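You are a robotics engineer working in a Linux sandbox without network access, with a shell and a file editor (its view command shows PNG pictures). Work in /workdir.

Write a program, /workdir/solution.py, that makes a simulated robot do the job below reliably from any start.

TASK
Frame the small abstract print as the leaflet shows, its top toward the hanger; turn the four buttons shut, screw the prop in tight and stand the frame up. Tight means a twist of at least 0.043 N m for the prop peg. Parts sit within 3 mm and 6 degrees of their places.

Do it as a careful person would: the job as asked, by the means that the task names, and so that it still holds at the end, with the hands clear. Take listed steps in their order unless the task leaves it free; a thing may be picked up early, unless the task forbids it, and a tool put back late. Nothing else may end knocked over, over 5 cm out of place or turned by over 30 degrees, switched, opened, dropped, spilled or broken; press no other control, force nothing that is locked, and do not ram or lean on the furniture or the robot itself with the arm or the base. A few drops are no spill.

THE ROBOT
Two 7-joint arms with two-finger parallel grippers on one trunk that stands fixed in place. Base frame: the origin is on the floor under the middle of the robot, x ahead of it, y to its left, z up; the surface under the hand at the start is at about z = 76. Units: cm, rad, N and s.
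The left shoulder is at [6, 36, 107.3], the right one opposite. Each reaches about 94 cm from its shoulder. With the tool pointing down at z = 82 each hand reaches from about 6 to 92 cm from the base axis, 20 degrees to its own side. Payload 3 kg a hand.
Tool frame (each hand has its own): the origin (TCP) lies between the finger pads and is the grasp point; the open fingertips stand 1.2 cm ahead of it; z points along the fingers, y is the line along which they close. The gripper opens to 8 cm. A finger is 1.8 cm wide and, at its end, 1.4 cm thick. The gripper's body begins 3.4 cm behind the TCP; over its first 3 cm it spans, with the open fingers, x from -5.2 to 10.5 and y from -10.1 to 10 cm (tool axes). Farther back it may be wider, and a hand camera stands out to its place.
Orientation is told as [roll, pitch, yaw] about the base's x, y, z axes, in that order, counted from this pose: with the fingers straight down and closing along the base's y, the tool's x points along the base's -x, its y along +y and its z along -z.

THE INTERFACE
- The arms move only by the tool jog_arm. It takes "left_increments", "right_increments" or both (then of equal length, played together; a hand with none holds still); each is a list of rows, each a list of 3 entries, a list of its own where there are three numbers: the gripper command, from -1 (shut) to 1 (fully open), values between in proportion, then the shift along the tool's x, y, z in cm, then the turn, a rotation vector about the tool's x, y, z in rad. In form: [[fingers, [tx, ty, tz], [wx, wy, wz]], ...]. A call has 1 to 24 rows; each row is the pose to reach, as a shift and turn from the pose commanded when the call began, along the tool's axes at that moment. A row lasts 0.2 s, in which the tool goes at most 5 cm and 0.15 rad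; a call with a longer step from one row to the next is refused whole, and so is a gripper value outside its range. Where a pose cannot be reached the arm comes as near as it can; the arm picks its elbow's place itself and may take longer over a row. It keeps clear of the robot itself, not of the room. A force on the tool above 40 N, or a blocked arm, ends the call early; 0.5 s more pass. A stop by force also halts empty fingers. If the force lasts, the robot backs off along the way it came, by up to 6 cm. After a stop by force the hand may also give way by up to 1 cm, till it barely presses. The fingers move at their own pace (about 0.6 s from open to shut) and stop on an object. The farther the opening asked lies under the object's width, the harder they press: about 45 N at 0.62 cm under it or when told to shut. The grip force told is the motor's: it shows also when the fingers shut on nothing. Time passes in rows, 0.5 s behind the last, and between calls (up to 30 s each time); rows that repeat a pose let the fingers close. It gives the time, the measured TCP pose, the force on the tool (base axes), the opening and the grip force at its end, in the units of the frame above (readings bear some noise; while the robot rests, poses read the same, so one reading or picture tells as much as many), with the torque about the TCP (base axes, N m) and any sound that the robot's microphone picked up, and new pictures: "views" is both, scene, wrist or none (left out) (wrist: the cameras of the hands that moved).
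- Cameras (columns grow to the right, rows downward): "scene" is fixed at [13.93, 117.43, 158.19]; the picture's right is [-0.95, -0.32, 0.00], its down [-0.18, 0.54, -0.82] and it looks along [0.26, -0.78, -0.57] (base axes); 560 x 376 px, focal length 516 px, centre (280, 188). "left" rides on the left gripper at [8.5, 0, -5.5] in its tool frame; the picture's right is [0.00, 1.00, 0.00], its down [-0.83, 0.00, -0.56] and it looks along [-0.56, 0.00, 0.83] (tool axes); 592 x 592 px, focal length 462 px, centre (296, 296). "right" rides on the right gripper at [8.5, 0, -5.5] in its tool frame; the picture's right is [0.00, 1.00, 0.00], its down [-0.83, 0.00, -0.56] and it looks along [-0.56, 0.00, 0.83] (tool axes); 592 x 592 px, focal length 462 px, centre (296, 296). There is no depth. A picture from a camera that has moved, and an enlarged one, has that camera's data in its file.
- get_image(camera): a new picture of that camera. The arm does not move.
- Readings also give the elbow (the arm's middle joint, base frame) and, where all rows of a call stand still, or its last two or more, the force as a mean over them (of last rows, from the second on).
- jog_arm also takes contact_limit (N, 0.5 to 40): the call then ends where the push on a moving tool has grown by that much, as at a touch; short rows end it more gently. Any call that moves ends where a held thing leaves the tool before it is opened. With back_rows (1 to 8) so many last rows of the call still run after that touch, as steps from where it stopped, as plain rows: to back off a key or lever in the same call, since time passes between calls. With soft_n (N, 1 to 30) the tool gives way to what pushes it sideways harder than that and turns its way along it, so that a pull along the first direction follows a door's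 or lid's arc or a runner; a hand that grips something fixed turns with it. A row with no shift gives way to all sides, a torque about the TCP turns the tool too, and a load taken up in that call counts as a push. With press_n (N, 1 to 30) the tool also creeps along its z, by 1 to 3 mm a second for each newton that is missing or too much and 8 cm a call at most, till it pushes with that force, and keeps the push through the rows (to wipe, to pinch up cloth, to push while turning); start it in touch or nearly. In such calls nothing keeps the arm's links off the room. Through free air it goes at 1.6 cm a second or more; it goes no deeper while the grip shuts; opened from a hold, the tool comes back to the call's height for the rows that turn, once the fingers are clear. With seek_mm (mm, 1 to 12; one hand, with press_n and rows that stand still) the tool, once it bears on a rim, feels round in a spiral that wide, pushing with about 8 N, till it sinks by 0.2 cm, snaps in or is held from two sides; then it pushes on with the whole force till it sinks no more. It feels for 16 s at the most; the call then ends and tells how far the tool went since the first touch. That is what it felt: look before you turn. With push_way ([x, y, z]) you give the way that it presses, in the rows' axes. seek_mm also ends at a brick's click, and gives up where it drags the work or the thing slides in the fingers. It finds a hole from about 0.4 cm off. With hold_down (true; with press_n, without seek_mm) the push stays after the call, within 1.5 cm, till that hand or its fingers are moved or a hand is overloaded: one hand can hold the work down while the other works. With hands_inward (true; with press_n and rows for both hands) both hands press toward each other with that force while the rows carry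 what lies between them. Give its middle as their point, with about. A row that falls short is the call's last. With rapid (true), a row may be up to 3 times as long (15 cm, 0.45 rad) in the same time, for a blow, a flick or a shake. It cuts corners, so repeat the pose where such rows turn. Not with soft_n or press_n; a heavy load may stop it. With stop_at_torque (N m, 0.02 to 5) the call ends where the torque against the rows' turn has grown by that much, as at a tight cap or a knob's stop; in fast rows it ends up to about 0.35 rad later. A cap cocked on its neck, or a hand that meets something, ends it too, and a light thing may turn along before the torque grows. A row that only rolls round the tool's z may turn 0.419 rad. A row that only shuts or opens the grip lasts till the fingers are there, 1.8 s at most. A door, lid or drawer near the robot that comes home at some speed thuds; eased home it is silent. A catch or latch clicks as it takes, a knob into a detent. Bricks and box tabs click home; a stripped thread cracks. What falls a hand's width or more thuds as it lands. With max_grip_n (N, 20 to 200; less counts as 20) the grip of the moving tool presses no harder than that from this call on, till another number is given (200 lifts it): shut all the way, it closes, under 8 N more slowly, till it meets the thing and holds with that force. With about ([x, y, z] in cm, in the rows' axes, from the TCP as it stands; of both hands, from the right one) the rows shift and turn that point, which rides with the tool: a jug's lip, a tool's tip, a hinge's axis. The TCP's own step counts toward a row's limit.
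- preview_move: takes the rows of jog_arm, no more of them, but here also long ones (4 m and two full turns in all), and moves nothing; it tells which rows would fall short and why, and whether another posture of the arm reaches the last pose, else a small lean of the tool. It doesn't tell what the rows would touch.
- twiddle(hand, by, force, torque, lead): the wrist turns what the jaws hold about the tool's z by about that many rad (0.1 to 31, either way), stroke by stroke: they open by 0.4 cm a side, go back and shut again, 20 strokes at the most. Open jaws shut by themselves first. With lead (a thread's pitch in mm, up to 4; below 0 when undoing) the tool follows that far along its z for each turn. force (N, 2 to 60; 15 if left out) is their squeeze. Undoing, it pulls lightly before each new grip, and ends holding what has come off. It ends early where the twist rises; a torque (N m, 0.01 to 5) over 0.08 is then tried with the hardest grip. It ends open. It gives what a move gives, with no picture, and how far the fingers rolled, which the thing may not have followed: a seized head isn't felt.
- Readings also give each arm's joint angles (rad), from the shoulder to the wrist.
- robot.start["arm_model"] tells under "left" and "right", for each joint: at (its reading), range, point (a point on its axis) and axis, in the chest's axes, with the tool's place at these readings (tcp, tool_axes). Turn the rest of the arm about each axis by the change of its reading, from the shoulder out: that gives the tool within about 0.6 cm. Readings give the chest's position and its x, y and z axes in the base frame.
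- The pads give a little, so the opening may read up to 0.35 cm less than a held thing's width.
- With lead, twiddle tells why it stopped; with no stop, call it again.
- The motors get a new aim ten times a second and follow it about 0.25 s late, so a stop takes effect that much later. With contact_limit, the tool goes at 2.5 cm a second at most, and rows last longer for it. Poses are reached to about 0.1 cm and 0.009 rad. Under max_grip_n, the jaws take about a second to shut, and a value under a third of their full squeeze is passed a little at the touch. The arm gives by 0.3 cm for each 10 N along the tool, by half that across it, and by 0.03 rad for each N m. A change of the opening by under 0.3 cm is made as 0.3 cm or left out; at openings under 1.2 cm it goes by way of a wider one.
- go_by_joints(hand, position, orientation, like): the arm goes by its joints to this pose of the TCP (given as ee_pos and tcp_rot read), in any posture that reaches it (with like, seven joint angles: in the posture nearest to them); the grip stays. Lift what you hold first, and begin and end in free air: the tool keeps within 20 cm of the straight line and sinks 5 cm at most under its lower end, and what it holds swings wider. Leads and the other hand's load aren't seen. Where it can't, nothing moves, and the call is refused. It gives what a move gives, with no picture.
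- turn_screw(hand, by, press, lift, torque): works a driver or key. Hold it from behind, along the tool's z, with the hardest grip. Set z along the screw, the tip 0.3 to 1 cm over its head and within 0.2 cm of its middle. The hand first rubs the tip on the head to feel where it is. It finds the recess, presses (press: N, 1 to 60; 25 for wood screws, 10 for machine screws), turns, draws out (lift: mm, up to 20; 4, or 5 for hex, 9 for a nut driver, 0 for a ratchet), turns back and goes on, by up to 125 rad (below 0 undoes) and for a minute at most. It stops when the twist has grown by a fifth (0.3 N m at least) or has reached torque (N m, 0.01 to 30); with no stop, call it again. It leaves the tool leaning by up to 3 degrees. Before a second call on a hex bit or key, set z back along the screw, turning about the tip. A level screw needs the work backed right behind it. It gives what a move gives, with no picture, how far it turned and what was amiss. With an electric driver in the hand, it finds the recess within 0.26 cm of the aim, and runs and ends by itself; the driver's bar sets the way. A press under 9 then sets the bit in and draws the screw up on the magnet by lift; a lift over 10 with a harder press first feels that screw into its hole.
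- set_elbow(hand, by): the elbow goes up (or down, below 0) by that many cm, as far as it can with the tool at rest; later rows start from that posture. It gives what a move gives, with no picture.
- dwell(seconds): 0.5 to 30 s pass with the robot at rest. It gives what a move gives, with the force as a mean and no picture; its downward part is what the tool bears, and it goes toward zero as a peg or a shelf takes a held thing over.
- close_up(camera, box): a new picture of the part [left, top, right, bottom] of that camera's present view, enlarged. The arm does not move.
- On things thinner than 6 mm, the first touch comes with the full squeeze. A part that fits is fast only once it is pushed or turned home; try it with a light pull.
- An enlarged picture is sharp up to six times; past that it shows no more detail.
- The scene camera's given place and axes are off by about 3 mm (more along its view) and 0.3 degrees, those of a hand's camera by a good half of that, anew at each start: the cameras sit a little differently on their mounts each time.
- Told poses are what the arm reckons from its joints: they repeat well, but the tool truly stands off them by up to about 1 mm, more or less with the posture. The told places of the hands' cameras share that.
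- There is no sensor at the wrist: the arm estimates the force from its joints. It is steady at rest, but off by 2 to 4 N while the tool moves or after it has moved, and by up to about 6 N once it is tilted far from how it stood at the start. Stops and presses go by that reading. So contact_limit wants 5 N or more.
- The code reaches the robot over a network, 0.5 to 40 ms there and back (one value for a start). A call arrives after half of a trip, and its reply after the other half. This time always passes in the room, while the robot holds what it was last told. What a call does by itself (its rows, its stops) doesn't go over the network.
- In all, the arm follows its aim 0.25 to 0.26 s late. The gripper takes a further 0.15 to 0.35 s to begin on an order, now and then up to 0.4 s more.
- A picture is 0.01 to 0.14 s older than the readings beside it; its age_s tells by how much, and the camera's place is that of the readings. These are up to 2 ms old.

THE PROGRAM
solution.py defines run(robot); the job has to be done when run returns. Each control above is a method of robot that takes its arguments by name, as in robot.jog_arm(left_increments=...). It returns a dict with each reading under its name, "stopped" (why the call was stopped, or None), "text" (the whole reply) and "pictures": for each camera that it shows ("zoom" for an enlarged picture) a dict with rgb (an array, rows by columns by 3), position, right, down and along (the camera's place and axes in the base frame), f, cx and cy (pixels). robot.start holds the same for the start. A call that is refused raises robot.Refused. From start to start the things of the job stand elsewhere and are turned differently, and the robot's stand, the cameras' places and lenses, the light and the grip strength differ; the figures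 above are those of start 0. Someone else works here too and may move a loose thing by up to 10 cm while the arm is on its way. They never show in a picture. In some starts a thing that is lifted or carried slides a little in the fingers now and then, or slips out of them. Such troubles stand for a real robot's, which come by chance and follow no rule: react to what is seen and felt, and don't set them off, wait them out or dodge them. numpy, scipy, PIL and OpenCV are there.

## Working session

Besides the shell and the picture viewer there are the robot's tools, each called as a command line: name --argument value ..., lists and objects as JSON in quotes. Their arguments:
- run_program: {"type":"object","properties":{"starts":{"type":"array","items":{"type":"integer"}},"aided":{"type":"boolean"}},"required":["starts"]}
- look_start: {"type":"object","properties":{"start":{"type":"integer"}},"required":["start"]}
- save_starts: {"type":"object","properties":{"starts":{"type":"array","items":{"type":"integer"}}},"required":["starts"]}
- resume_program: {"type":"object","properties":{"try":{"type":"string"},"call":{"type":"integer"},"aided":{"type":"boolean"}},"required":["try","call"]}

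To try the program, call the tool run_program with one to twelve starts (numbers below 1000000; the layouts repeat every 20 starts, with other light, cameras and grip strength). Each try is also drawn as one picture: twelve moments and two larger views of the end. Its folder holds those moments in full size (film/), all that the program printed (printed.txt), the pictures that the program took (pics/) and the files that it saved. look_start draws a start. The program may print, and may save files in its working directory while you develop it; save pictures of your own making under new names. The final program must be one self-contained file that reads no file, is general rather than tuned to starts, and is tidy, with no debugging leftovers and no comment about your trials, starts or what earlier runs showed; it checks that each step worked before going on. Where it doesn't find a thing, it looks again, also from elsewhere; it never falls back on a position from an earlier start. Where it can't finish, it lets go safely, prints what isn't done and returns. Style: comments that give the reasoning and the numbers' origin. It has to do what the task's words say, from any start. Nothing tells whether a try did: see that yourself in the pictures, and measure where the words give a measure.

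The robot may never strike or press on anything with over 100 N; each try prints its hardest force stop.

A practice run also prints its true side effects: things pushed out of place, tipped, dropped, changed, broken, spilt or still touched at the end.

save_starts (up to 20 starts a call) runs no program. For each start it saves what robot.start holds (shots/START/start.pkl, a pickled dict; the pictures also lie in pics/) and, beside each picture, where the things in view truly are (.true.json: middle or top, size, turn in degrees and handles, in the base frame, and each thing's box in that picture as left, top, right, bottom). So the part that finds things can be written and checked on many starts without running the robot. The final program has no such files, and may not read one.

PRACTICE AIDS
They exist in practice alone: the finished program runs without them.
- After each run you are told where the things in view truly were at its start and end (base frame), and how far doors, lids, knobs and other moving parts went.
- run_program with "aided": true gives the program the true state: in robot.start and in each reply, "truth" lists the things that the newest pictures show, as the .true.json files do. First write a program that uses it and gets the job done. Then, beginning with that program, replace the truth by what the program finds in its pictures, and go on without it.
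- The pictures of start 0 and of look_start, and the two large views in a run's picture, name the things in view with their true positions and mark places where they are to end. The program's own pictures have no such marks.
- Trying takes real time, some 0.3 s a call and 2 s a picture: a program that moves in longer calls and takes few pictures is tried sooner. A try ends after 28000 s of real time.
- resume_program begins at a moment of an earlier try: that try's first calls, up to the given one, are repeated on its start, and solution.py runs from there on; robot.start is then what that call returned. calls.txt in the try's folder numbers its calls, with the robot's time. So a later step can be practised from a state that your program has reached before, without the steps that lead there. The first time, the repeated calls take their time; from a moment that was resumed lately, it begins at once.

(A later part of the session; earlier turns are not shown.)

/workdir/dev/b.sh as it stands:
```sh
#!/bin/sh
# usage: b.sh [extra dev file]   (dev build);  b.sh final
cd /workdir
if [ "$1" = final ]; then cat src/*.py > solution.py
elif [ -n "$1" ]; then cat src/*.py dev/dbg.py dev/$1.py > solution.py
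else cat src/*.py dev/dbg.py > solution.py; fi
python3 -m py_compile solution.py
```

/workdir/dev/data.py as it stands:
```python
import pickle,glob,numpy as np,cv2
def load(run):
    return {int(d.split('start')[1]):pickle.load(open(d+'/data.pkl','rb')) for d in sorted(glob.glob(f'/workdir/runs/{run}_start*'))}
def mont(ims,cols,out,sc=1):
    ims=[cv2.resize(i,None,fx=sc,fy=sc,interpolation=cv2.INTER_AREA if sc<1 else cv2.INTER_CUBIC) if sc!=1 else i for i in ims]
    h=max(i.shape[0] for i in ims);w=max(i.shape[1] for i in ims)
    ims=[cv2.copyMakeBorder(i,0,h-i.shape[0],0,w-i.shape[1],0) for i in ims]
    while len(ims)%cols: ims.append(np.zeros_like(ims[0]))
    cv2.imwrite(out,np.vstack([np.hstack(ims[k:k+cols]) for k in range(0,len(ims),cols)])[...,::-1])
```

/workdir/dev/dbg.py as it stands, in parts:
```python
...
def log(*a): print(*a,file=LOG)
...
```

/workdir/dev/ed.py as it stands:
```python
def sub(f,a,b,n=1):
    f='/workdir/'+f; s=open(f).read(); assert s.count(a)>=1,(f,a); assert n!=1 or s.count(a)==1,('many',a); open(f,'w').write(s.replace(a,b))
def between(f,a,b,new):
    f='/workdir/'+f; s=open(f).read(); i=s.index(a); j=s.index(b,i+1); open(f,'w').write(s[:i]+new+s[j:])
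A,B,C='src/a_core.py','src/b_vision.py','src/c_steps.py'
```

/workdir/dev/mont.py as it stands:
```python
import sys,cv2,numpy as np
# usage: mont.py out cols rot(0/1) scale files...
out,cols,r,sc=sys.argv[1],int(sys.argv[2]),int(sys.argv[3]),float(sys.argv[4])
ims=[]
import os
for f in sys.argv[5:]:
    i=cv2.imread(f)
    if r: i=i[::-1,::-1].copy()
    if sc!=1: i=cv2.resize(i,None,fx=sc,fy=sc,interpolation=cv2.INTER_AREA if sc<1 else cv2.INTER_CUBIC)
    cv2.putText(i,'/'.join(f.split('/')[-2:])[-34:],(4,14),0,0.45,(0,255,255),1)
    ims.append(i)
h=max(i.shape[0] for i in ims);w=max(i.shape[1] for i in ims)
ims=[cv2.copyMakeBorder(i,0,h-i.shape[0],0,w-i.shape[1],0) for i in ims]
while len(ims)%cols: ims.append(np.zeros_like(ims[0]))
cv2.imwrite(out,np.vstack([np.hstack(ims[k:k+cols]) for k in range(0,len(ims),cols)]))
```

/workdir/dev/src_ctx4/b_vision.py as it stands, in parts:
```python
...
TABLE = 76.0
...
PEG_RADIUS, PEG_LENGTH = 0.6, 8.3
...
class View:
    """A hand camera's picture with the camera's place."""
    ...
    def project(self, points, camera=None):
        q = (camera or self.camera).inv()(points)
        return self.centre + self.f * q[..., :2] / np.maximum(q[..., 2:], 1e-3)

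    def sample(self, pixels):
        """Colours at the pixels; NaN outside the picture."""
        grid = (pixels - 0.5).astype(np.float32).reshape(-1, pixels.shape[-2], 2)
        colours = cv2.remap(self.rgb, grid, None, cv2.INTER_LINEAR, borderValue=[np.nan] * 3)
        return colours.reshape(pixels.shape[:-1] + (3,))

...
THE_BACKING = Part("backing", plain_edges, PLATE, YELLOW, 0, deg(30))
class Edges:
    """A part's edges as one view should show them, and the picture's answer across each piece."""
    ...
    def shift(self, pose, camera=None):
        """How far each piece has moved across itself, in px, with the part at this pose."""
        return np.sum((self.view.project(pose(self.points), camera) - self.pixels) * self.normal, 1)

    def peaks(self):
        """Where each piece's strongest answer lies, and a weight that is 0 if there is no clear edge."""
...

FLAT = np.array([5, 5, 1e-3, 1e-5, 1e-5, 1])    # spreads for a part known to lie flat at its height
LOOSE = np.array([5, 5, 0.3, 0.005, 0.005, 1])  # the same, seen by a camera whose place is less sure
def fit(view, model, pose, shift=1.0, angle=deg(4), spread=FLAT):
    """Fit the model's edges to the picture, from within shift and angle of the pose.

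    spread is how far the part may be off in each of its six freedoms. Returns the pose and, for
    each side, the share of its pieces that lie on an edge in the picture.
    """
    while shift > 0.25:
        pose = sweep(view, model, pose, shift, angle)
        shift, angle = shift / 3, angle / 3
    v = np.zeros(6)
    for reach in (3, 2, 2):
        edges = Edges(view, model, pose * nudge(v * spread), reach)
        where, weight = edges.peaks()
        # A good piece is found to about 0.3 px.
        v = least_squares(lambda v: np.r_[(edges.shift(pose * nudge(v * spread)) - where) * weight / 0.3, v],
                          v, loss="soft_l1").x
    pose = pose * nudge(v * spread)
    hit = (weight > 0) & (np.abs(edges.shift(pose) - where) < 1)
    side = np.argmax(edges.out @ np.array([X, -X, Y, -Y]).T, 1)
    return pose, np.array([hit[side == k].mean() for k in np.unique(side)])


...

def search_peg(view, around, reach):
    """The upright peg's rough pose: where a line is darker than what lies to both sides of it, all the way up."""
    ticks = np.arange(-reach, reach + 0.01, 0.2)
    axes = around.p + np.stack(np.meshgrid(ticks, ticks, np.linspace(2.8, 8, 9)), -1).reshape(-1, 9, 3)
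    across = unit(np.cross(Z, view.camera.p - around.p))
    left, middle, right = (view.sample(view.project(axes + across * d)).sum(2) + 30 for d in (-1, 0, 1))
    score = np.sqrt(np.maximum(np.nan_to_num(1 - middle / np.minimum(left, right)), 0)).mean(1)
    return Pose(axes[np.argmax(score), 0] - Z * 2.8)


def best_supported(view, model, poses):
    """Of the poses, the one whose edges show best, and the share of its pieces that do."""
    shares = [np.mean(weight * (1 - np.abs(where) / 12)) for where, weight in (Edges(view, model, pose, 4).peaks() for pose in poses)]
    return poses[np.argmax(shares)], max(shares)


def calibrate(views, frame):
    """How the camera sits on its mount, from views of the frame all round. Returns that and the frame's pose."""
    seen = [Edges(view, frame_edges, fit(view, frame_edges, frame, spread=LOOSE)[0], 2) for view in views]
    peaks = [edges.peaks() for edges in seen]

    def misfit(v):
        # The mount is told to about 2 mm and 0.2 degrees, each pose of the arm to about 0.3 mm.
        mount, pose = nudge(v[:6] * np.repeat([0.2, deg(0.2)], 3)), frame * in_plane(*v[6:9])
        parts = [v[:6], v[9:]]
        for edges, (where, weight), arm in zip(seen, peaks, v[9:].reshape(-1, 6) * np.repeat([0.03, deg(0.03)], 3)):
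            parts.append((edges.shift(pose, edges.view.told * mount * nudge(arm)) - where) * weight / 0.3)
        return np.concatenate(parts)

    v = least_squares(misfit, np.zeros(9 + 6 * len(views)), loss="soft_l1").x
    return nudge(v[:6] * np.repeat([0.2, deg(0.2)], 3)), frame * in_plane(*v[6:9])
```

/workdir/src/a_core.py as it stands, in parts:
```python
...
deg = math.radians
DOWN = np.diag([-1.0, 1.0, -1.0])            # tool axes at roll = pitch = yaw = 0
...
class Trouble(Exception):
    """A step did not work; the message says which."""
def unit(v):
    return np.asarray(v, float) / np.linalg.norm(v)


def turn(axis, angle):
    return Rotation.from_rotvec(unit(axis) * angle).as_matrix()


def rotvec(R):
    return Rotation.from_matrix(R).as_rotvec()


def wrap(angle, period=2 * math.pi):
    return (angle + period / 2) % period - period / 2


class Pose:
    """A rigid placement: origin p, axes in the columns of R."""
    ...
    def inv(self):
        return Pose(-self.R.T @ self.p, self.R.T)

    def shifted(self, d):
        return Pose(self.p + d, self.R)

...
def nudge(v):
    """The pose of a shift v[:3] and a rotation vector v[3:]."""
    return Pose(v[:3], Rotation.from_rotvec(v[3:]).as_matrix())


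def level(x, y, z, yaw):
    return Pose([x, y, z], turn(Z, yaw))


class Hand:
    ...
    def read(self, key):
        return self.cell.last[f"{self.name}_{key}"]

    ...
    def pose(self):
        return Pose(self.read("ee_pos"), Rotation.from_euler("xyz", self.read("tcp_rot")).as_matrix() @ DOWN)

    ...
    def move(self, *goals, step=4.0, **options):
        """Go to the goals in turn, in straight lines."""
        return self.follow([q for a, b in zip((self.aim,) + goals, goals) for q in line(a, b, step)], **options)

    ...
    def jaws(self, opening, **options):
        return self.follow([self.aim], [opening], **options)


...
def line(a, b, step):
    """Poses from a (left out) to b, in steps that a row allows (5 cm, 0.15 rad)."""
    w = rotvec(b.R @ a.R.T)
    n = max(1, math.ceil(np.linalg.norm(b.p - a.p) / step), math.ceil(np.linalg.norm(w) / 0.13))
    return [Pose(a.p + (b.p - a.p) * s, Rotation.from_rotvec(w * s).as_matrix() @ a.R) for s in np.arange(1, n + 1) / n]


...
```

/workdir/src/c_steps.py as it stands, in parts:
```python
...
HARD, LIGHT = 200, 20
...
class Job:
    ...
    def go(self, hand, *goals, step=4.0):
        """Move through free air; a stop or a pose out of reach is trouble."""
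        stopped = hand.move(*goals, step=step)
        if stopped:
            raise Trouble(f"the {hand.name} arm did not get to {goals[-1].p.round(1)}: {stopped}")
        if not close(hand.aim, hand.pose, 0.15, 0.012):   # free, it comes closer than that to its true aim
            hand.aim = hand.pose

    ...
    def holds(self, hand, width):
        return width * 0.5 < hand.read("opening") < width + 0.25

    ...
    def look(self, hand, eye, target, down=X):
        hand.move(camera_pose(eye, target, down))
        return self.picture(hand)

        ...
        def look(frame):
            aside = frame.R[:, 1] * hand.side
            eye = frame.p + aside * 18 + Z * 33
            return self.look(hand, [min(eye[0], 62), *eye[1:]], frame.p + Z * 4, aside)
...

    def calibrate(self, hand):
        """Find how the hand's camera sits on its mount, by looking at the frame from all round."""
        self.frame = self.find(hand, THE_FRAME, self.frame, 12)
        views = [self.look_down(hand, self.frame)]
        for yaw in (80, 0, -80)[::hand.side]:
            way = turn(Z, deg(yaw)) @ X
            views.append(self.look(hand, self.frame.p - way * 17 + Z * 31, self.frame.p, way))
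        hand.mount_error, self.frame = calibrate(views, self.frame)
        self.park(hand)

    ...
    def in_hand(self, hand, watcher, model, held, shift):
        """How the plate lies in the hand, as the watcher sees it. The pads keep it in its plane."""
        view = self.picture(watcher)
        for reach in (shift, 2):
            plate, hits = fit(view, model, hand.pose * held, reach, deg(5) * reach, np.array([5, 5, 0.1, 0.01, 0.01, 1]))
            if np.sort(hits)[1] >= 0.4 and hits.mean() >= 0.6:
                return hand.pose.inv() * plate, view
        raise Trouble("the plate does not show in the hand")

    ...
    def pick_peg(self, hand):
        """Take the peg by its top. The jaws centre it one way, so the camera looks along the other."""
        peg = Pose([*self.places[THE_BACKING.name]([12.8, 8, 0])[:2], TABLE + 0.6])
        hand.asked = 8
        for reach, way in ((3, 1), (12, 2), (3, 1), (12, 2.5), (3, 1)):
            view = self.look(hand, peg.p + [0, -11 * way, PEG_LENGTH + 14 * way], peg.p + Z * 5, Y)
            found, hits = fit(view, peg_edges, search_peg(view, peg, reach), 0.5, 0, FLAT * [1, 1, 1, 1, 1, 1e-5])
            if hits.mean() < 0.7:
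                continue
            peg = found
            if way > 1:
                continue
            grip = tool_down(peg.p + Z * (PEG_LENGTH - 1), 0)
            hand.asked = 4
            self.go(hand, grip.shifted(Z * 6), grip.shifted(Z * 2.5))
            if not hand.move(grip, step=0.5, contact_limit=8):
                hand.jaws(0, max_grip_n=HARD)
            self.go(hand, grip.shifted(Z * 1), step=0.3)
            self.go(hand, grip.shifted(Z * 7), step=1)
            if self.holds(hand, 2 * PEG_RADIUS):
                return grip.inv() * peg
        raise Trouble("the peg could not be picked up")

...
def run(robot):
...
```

```bash
cd /workdir; cat > dev/pc.py <<'E'
import sys,glob,subprocess
# usage: pc.py cols scale run:call run:call ...
def pics(run): return [f for f in sorted(glob.glob(f'/workdir/runs/{run}/pics/*.png')) if not f.split('/')[-1].startswith('000')]
def bycall(run):
    calls=[int(l.split()[0]) for l in open(f'/workdir/runs/{run}/log.txt') if ' pic ' in l[:9]]
    return dict(zip(calls,pics(run)))
fs=[bycall(a.split(':')[0])[int(a.split(':')[1])] for a in sys.argv[3:]]
subprocess.run(['python3','/workdir/dev/mont.py','/tmp/m.png',sys.argv[1],'0',sys.argv[2]]+fs)
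E
for r in 17 9 4; do echo == $r; grep -E ' pic |fit |Stop' runs/034_start$r/log.txt | tail -12 | sed 's/  */ /g' | cut -c1-130; done
```

```text
== 17
119 pic left look_down<measure<measure_plate
 fit cool_edges [ 31.99 -15.96 78.9 ] -1.57 d [0.23 0.12 0. ] [-0. -0. 0.09] [0.17 1. 1. 0.12]
121 pic left find<measure<measure_plate
 fit cool_edges [ 31.9 -16.03 79.4 ] -1.67 d [-0.1 0.05 0.5 ] [ 0.05 -0.15 -0. ] [1. 1. 1. 1.]
123 pic left look_down<measure<measure_plate
 fit cool_edges [ 31.97 -15.96 78.9 ] -1.63 d [0.06 0.07 0. ] [-0. -0. 0.04] [0.17 0.83 1. 0. ]
125 pic left find<measure<measure_plate
 fit cool_edges [ 31.95 -16.03 79.48] -1.63 d [ 0.04 -0. 0.58] [ 0.02 -0.07 0.04] [1. 1. 1. 1.]
127 pic left look_down<measure<measure_plate
 fit cool_edges [ 31.99 -15.96 78.9 ] -1.60 d [0.04 0.06 0. ] [-0. -0. 0.03] [0.17 0.83 1. 0.12]
129 pic left find<measure<measure_plate
 fit cool_edges [ 31.94 -16. 79.5 ] -1.70 d [-0.01 0.03 0.6 ] [ 0.08 -0.22 -0.07] [1. 1. 1. 1.]
== 9
 fit cool_edges [77.48 4.32 87.49] 0.13 d [-0.25 0.14 -0.06] [0.2 0.29 0.15] [1. 1. 0.88 0.88]
75 pic right in_hand<line_up<lay_in
 fit cool_edges [77.8 4.26 83.1 ] 0.07 d [ 0.04 -0.01 -0.06] [-0.23 -0.23 0.04] [0.83 0.83 0.88 1. ]
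89 pic left look_down<measure<measure_plate
 fit mount_edges [67.51 24.44 78.9 ] 4.62 d [ 0.26 -0.12 0. ] [-0. 0. 0.09] [0.6 1. 1. 1. ]
95 pic right measure<measure_frame<watch_frame
 fit frame_edges [77.73 5.08 78.2 ] -0.00 d [-0.06 -0.57 -0. ] [-0. 0. 0.03] [1. 1. 1. 1.]
97 pic right in_hand<hover<put_mount
 fit mount_edges [77.59 5.42 84.6 ] -0.26 d [-0.1 0.12 -0.06] [-0.04 -0.22 -0.06] [0.4 0.6 0.64 0.79]
99 pic right in_hand<line_up<put_mount
 fit mount_edges [77.63 5.22 80.04] -0.14 d [-0.03 -0.02 0.05] [-0.12 0.11 0.16] [0.4 0.6 0.71 0.57]
 fit mount_edges [77.63 5.22 80.04] -0.14 d [-0.03 -0.02 0.05] [-0.12 0.11 0.16] [0.4 0.6 0.71 0.57]
== 4
216 pic right look_down<measure<measure_frame
 fit full_frame_edges [37.84 -0.98 78.2 ] 2.39 d [ 0.36 -0.19 -0. ] [-0. 0. 0.66] [0.5 1. 1. 1. ]
221 pic right pick_peg<screw_in_peg
 fit peg_edges [ 50.14 -27.35 76.6 ] -0.00 d [-0.26 -0.51 -0. ] [ 0. -0. -0.] [0.67 0.67 0.33]
223 pic right pick_peg<screw_in_peg
 fit peg_edges [ 49.94 -26.49 76.6 ] 0.00 d [-0.26 -0.25 -0. ] [ 0. -0. 0.] [0.67 0.33 1. ]
225 pic right pick_peg<screw_in_peg
 fit peg_edges [ 49.92 -26.49 76.6 ] 0.00 d [-0.28 0.34 -0. ] [ 0. -0. 0.] [0.33 0.33 1. ]
227 pic right pick_peg<screw_in_peg
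 fit peg_edges [ 49.98 -26.43 76.6 ] -0.00 d [-0.22 0.21 0. ] [-0. -0. -0.] [0.67 0.67 1. ]
229 pic right pick_peg<screw_in_peg
 fit peg_edges [ 49.94 -26.49 76.6 ] -0.00 d [-0.24 0.34 0. ] [-0. -0. -0.] [0.33 0.67 1. ]
```

```bash
cd /workdir; python3 dev/pc.py 2 1 034_start17:119 034_start9:99 034_start4:221 034_start4:223
```

```text
(no output)
```

View /tmp/m.png

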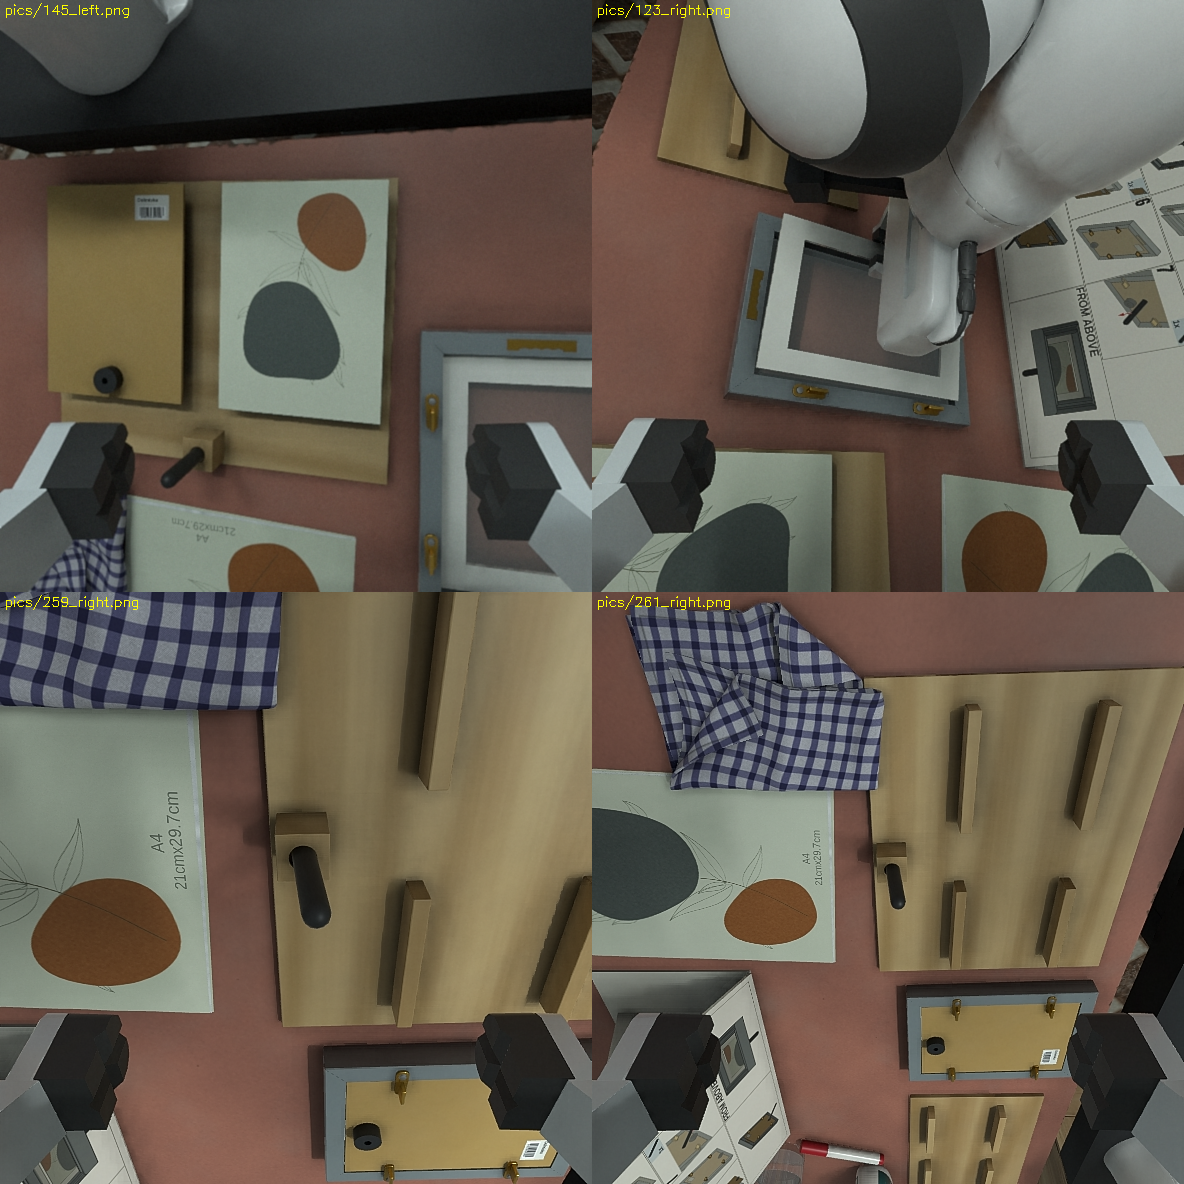

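```bash
cd /workdir; cat dev/v1.py | head -30; cat > dev/ov.py <<'E'
import sys,glob,json,re
src=''.join(open(f).read() for f in sorted(glob.glob('/workdir/src/*.py'))); exec(src)
np.set_printoptions(precision=2,suppress=True,linewidth=200)
I=Pose([0,0,0])
def pics(run): return [f for f in sorted(glob.glob(f'/workdir/runs/{run}/pics/*.png')) if not f.split('/')[-1].startswith('000')]
def pv(f,me=I):
    j=json.load(open(f[:-4]+'.json')); j['rgb']=cv2.imread(f)[...,::-1]; return View(j,me)
def piclines(run): return [l.split() for l in open(f'/workdir/runs/{run}/log.txt') if ' pic ' in l[:9]]
def bycall(run): return dict(zip([int(l[0]) for l in piclines(run)],pics(run)))
_me={}
def mount(run,cam):
    if (run,cam) not in _me:
        L=[l for l in piclines(run) if l[2]==cam and 'calibrate' in l[3] and not l[3].startswith('find')]; B=bycall(run)
        t=[l for l in open(f'/workdir/runs/{run}/log.txt') if 'T frame' in l][0]; c=eval(t[t.index('['):t.index(']')+1]); yaw=float(t[t.index(']')+1:].split()[0])
        _me[run,cam]=calibrate([pv(B[int(l[0])]) for l in L],level(c[0],c[1],78.2,wrap(deg(yaw+90),math.pi)))[0]
    return _me[run,cam]
def view(run,call):
    f=bycall(run)[call]; return pv(f,mount(run,'left' if 'left' in f else 'right'))
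def draw(v,model,pose,sc=3,pad=25):
    E=model(pose.inv()(v.camera.p)); P=np.array([v.project(pose(np.array([m-r,m+r]))) for m,r,o,t in E])
    lo=np.clip(P.reshape(-1,2).min(0)-pad,0,592).astype(int); hi=np.clip(P.reshape(-1,2).max(0)+pad,0,592).astype(int)
    im=cv2.resize(np.ascontiguousarray(v.rgb[lo[1]:hi[1],lo[0]:hi[0],::-1]).astype(np.uint8),None,fx=sc,fy=sc,interpolation=cv2.INTER_CUBIC)
    for a,b in (P-lo)*sc: cv2.line(im,tuple(np.rint(a).astype(int)),tuple(np.rint((a+b)/2).astype(int)),(0,0,255),1)
    return im
def show(ims,cols=9):
    h=max(i.shape[0] for i in ims); w=max(i.shape[1] for i in ims)
    ims=[cv2.copyMakeBorder(i,0,h-i.shape[0],0,w-i.shape[1],0) for i in ims]; cols=min(cols,len(ims))
    while len(ims)%cols: ims.append(np.zeros_like(ims[0]))
    cv2.imwrite('/tmp/m.png',np.vstack([np.hstack(ims[k:k+cols]) for k in range(0,len(ims),cols)]))
E
cat > /tmp/t.py <<'E'
exec(open('/workdir/dev/ov.py').read())
v=view('034_start17',119); p=level(31.9,-16.0,78.9,deg(-1.6)); print(mount('034_start17','left').p)
w,k=Edges(v,cool_edges,p,4).peaks(); print(w,k)
ims=[draw(v,cool_edges,p,2)]
for c in (221,223):
    v=view('034_start4',c); p=Pose([50.1,-26.3,76.65]); ims.append(draw(v,peg_edges,p,4)); print(*Edges(v,peg_edges,p,4).peaks())
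show(ims)
E
python3 /tmp/t.py
```

```text
exec(open('/workdir/src/a_core.py').read()); exec(open('/workdir/src/b_vision.py').read()); exec(open('/workdir/dev/data.py').read())
np.set_printoptions(precision=2,suppress=True,linewidth=200)
I=Pose([0,0,0])
def tp(T,n,z):
    t=T[n]; return level(t['centre'][0],t['centre'][1],z,deg(t['yaw']-90))
def draw(view,model,pose,sc=2,crop=True):
    im=cv2.resize(view.rgb.clip(0,255).astype(np.uint8),None,fx=sc,fy=sc,interpolation=cv2.INTER_CUBIC)
    e=Edges(view,model,pose,2); w,wt=e.peaks()
    for p,n,a,b in zip(e.pixels,e.normal,w,wt):
        cv2.circle(im,tuple(np.rint((p*sc-.5)*8).astype(int).tolist()),12,(0,255,0) if b>0 and abs(a)<1 else (255,0,0),-1,cv2.LINE_AA,3)
    if crop:
        lo=np.maximum(e.pixels.min(0)*sc-30,0).astype(int); hi=(e.pixels.max(0)*sc+30).astype(int); im=im[lo[1]:hi[1],lo[0]:hi[0]]
    return im
[-0.08  0.12  0.01]
[ 2.06  2.45  2.8   2.49  2.67  2.76 -0.79 -0.66 -0.72 -0.57 -0.9  -0.67  0.71  1.05  1.15  1.2   1.1   1.02  1.11  0.85  0.64  0.82  0.72  0.54  0.83  0.64  0.87  0.83] [1.   0.86 0.88 0.87 0.81 0.8  1.   1.   1.   1.   1.   1.   1.   1.   1.   1.   1.   1.   1.   1.   1.   1.   1.   1.   1.   1.   1.   1.  ]
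[ 1.02 -3.32 -1.63  1.65  0.53 -2.33  0.    0.    0.  ] [1. 1. 1. 1. 1. 1. 0. 0. 0.]
[ 0.43 -1.57 -1.02  1.27  0.23 -1.47 -2.78 -3.31 -3.47] [1. 1. 1. 1. 1. 1. 1. 1. 1.]
```

View /tmp/m.png

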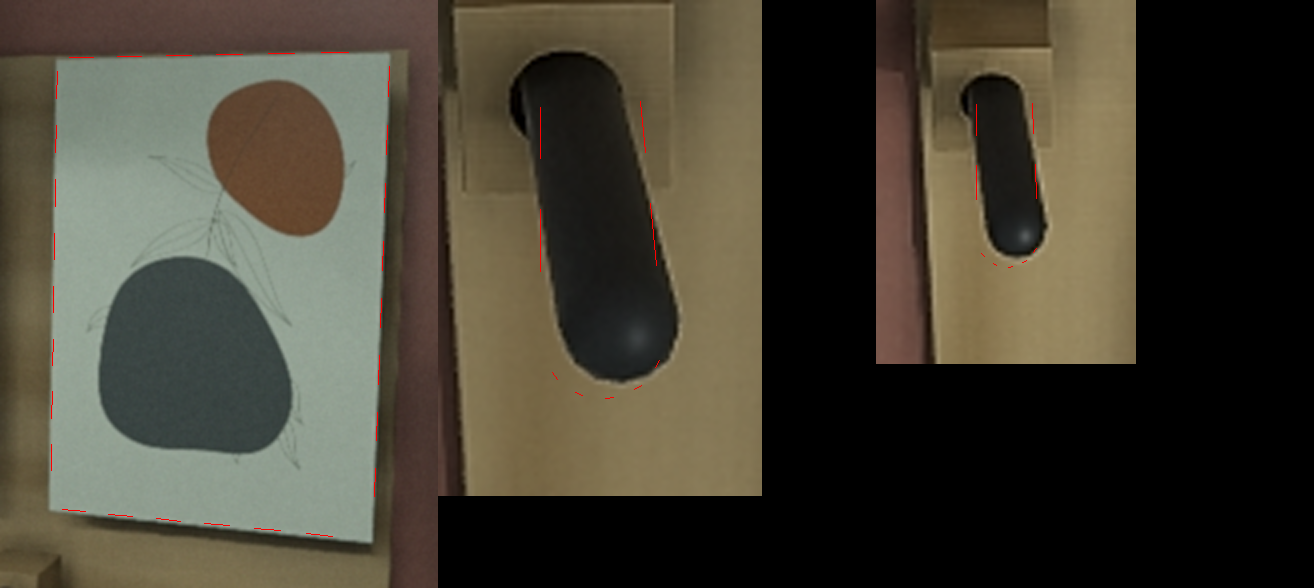

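```bash
cd /workdir; cat > /tmp/e.py <<'E'
exec(open('/workdir/dev/ed.py').read())
between(B,'''    v = np.zeros(6)
    for reach in (3, 2, 2):''','''    side = np.argmax(edges.out''','''    v = np.zeros(7)
    for reach in (3, 2.5, 2.5):
        edges = Edges(view, model, pose * nudge(v[:6] * spread), reach)
        where, weight = edges.peaks()

        def misfit(v):
            return edges.shift(pose * nudge(v[:6] * spread)) + v[6] * SWELL - where
        v = least_squares(lambda v: np.r_[misfit(v) * weight / GRAIN, v], v, loss="soft_l1").x
    hit = (weight > 0) & (np.abs(misfit(v)) < 1)
''')
sub(B,"    return pose, np.array([hit[side == k].mean()","    return pose * nudge(v[:6] * spread), np.array([hit[side == k].mean()")
sub(B,"FLAT = np.array([5, 5,","""GRAIN = 0.3   # px: so well a clear piece of edge is found
SWELL = 0.5   # px: by about so much a camera's blur shifts all of a part's edges outward or inward
FLAT = np.array([5, 5,""")
between(B,"        parts = [v[:6], v[9:]]","    return nudge(v[:6] * np.repeat","""        parts = [v[:6], v[9:]]
        for edges, (where, weight), arm in zip(seen, peaks, v[10:].reshape(-1, 6) * np.repeat([0.03, deg(0.03)], 3)):
            parts.append((edges.shift(pose, edges.view.told * mount * nudge(arm)) + v[9] * SWELL - where) * weight / GRAIN)
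        return np.concatenate(parts)

    v = least_squares(misfit, np.zeros(10 + 6 * len(views)), loss="soft_l1").x
""")
sub(C,"if np.sort(hits)[1] >= 0.4 and hits.mean() >= 0.6:","if np.sort(hits)[1] >= 0.4 and hits.mean() >= 0.5:   # the gripper hides up to half of it")
between(C,'            found, hits = fit(view, peg_edges','        raise Trouble("the peg could not be picked up")','''            # It stands loosely in its hole and may lean by a few degrees.
            found, hits = fit(view, peg_edges, search_peg(view, peg, reach), 0.5, 0, np.array([5, 5, 1e-3, 0.03, 0.05, 1e-5]))
            if hits.mean() < 0.7:
                continue
            peg = Pose(found.p)
            if way > 1:
                continue
            grip = Pose(found(Z * (PEG_LENGTH - 1)), turn(Y, math.asin(found.R[0, 2])) @ DOWN)
            up = -grip.R[:, 2]
            hand.asked = 4
            self.go(hand, grip.shifted(up * 6), grip.shifted(up * 2.5))
            if not hand.move(grip, step=0.5, contact_limit=8):
                hand.jaws(0, max_grip_n=HARD)
            self.go(hand, grip.shifted(up), step=0.3)
            self.go(hand, grip.shifted(up * 7), step=1)
            if self.holds(hand, 2 * PEG_RADIUS):
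                return Pose(Z * (PEG_LENGTH - 1), DOWN)
            hand.asked = 8
''')
E
python3 /tmp/e.py; cat > /tmp/t.py <<'E'
exec(open('/workdir/dev/ov.py').read())
v=view('034_start17',119); p=level(31.9,-16.0,78.9,deg(-1.6)); print(mount('034_start17','left').p)
q,h=fit(v,cool_edges,p); print(q.p,h)
ims=[]
for c in (221,223,225,227):
    v=view('034_start4',c); p=Pose([50.4,-26.8,76.6]); s=search_peg(v,p,3)
    q,h=fit(v,peg_edges,s,0.5,0,np.array([5, 5, 1e-3, 0.03, 0.05, 1e-5])); print(s.p,q.p,q(Z*7.3),np.degrees(rotvec(q.R)),h); ims.append(draw(v,peg_edges,q,4))
v=view('034_start9',99)
show(ims)
for r in ('027_start0','034_start17','034_start9','034_start4','028_start17','028_start9','028_start4'):
  for cam in('left','right'): m=mount(r,cam); print(r,cam,m.p,np.degrees(rotvec(m.R)))
E
python3 /tmp/t.py
```

```text
[-0.08  0.1  -0.  ]
[ 32.02 -15.99  78.9 ] [1. 1. 1. 1.]
[ 50.4 -26.8  76.6] [ 50.36 -27.22  76.6 ] [ 50.04 -27.2   83.89] [-0.15 -2.56 -0.  ] [0.67 0.67 0.33]
[ 50.2 -26.2  76.6] [ 50.51 -26.41  76.6 ] [ 49.95 -26.43  83.88] [ 0.16 -4.42  0.  ] [1. 1. 1.]
[ 50.2 -26.8  76.6] [ 49.62 -26.46  76.6 ] [ 49.9  -26.45  83.89] [-0.06  2.22 -0.  ] [0.33 0.67 1.  ]
[ 50.2 -26.2  76.6] [ 50.55 -26.37  76.6 ] [ 49.95 -26.39  83.88] [ 0.11 -4.68  0.  ] [1. 1. 1.]
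027_start0 left [ 0.01 -0.09  0.09] [ 0.05 -0.03  0.04]
027_start0 right [-0.09  0.02  0.07] [ 0.04  0.04 -0.01]
034_start17 left [-0.08  0.1  -0.  ] [ 0.12 -0.12 -0.02]
034_start17 right [-0.09  0.05  0.05] [-0.    0.13  0.07]
034_start9 left [-0.06  0.2   0.2 ] [ 0.03 -0.06 -0.07]
034_start9 right [ 0.09  0.11 -0.17] [-0.02 -0.19 -0.12]
034_start4 left [-0.04  0.14 -0.49] [ 0.31 -0.13 -0.02]
034_start4 right [-0.12  0.08 -0.05] [-0.01 -0.07  0.04]
028_start17 left [-0.11  0.1   0.01] [ 0.11 -0.08 -0.03]
028_start17 right [-0.11  0.05  0.05] [0.03 0.16 0.04]
028_start9 left [-0.04  0.17  0.2 ] [ 0.02 -0.08 -0.05]
028_start9 right [ 0.06  0.08 -0.16] [-0.   -0.16 -0.2 ]
028_start4 left [-0.08  0.02 -0.48] [ 0.14 -0.08 -0.01]
028_start4 right [-0.19  0.07 -0.05] [ 0.   -0.01  0.03]
```

View /tmp/m.png

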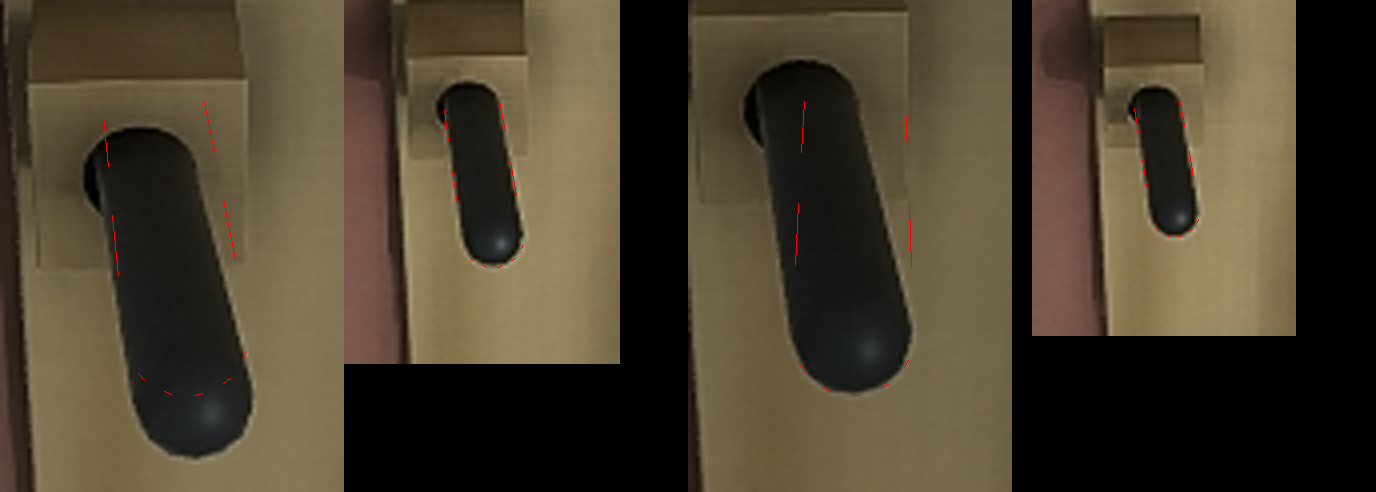

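```bash
cd /workdir; cat > /tmp/e.py <<'E'
exec(open('/workdir/dev/ed.py').read())
between(B,'def search_peg(','def best_supported(','''def find_peg(view, around, reach):
    """The peg's pose within reach of `around`, and the share of its edges that show.

    It is first sought as a line that is darker than what lies to both sides of it and beyond its top.
    """
    ticks = np.arange(-reach, reach + 0.01, 0.2)
    axes = around + np.stack(np.meshgrid(ticks, ticks, np.linspace(2.8, 8, 9)), -1).reshape(-1, 9, 3)
    across = unit(np.cross(Z, view.camera.p - around))
    onward = unit(np.cross(view.camera.p - around, across))
    left, middle, right, beyond = (view.sample(view.project(axes + d)).sum(2) + 30 for d in (-across, 0, across, onward * 0.8))
    darker = np.nan_to_num(1 - np.c_[middle / np.minimum(left, right), np.repeat(middle[:, -1:] / beyond[:, -1:], 3, 1)])
    waist = axes[np.argmax(np.sqrt(np.maximum(darker, 0)).mean(1)), 4]
    # It stands loosely in its hole and may lean by 5 degrees.
    guesses = [Pose(waist, turn(Y, deg(lean))) * Pose(Z * (around[2] - waist[2])) for lean in (0, -4, 4)]
    fits = [fit(view, peg_edges, guess, 0.5, 0, np.array([5, 5, 1e-3, 0.03, 0.05, 1e-5])) for guess in guesses]
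    return max(((pose, hits.mean()) for pose, hits in fits), key=lambda found: found[1])


''')
between(C,'        peg = Pose([*self.places[THE_BACKING.name]','            up = -grip.R[:, 2]','''        foot = np.array([*self.places[THE_BACKING.name]([12.8, 8, 0])[:2], TABLE + 0.6])
        hand.asked = 8
        for reach, way in ((3, 1), (12, 2), (3, 1), (12, 2.5), (3, 1)):
            peg, share = find_peg(self.look(hand, foot + [0, -11 * way, PEG_LENGTH + 14 * way], foot + Z * 5, Y), foot, reach)
            if share < 0.8:
                continue
            foot[:2] = peg.p[:2]
            if way > 1:
                continue
            grip = Pose(peg(Z * (PEG_LENGTH - 1)), turn(Y, math.asin(peg.R[0, 2])) @ DOWN)
''')
E
python3 /tmp/e.py; cat > /tmp/t.py <<'E'
exec(open('/workdir/dev/ov.py').read())
import os
for r in sorted(os.listdir('/workdir/runs')):
    if not os.path.exists(f'/workdir/runs/{r}/log.txt'): continue
    for l in piclines(r):
        if len(l)>3 and l[3].startswith('pick_peg'):
            t=[x for x in open(f'/workdir/runs/{r}/log.txt') if 'T peg' in x][0]; c=eval(t[t.index('['):t.index(']')+1])
            try: v=view(r,int(l[0]))
            except Exception: v=pv(bycall(r)[int(l[0])])
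            for reach,d in ((3,[0.4,-0.6]),(12,[-3,4])):
                q,h=find_peg(v,np.array([c[0]+d[0],c[1]+d[1],76.6]),reach); print(r,l[0],q(Z*4.15)-c,np.degrees(rotvec(q.R)),round(h,2))
E
python3 /tmp/t.py; dev/b.sh
```

```text
027_start0 231 [-0.05  0.06  0.05] [-0.01 -0.08  0.  ] 1.0
027_start0 231 [-0.05  0.06  0.05] [-0.01 -0.08 -0.  ] 1.0
034_start4 221 [ 0.11 -0.07 -0.06] [ 0.71 -4.45  0.02] 1.0
034_start4 221 [ 0.11 -0.07 -0.06] [ 0.71 -4.45  0.02] 1.0
034_start4 223 [ 0.09 -0.12 -0.06] [ 0.17 -4.37 -0.  ] 1.0
034_start4 223 [ 0.09 -0.12 -0.06] [ 0.07 -4.45  0.  ] 1.0
034_start4 225 [ 0.09 -0.1  -0.06] [ 0.64 -4.3   0.02] 1.0
034_start4 225 [ 0.09 -0.1  -0.06] [ 0.64 -4.3   0.02] 1.0
034_start4 227 [ 0.11 -0.08 -0.06] [ 0.11 -4.67  0.  ] 1.0
034_start4 227 [ 0.11 -0.08 -0.06] [ 0.11 -4.67  0.  ] 1.0
034_start4 229 [ 0.11 -0.11 -0.06] [ 0.4  -4.34  0.01] 1.0
034_start4 229 [ 0.11 -0.11 -0.06] [ 0.4  -4.34  0.01] 1.0
```

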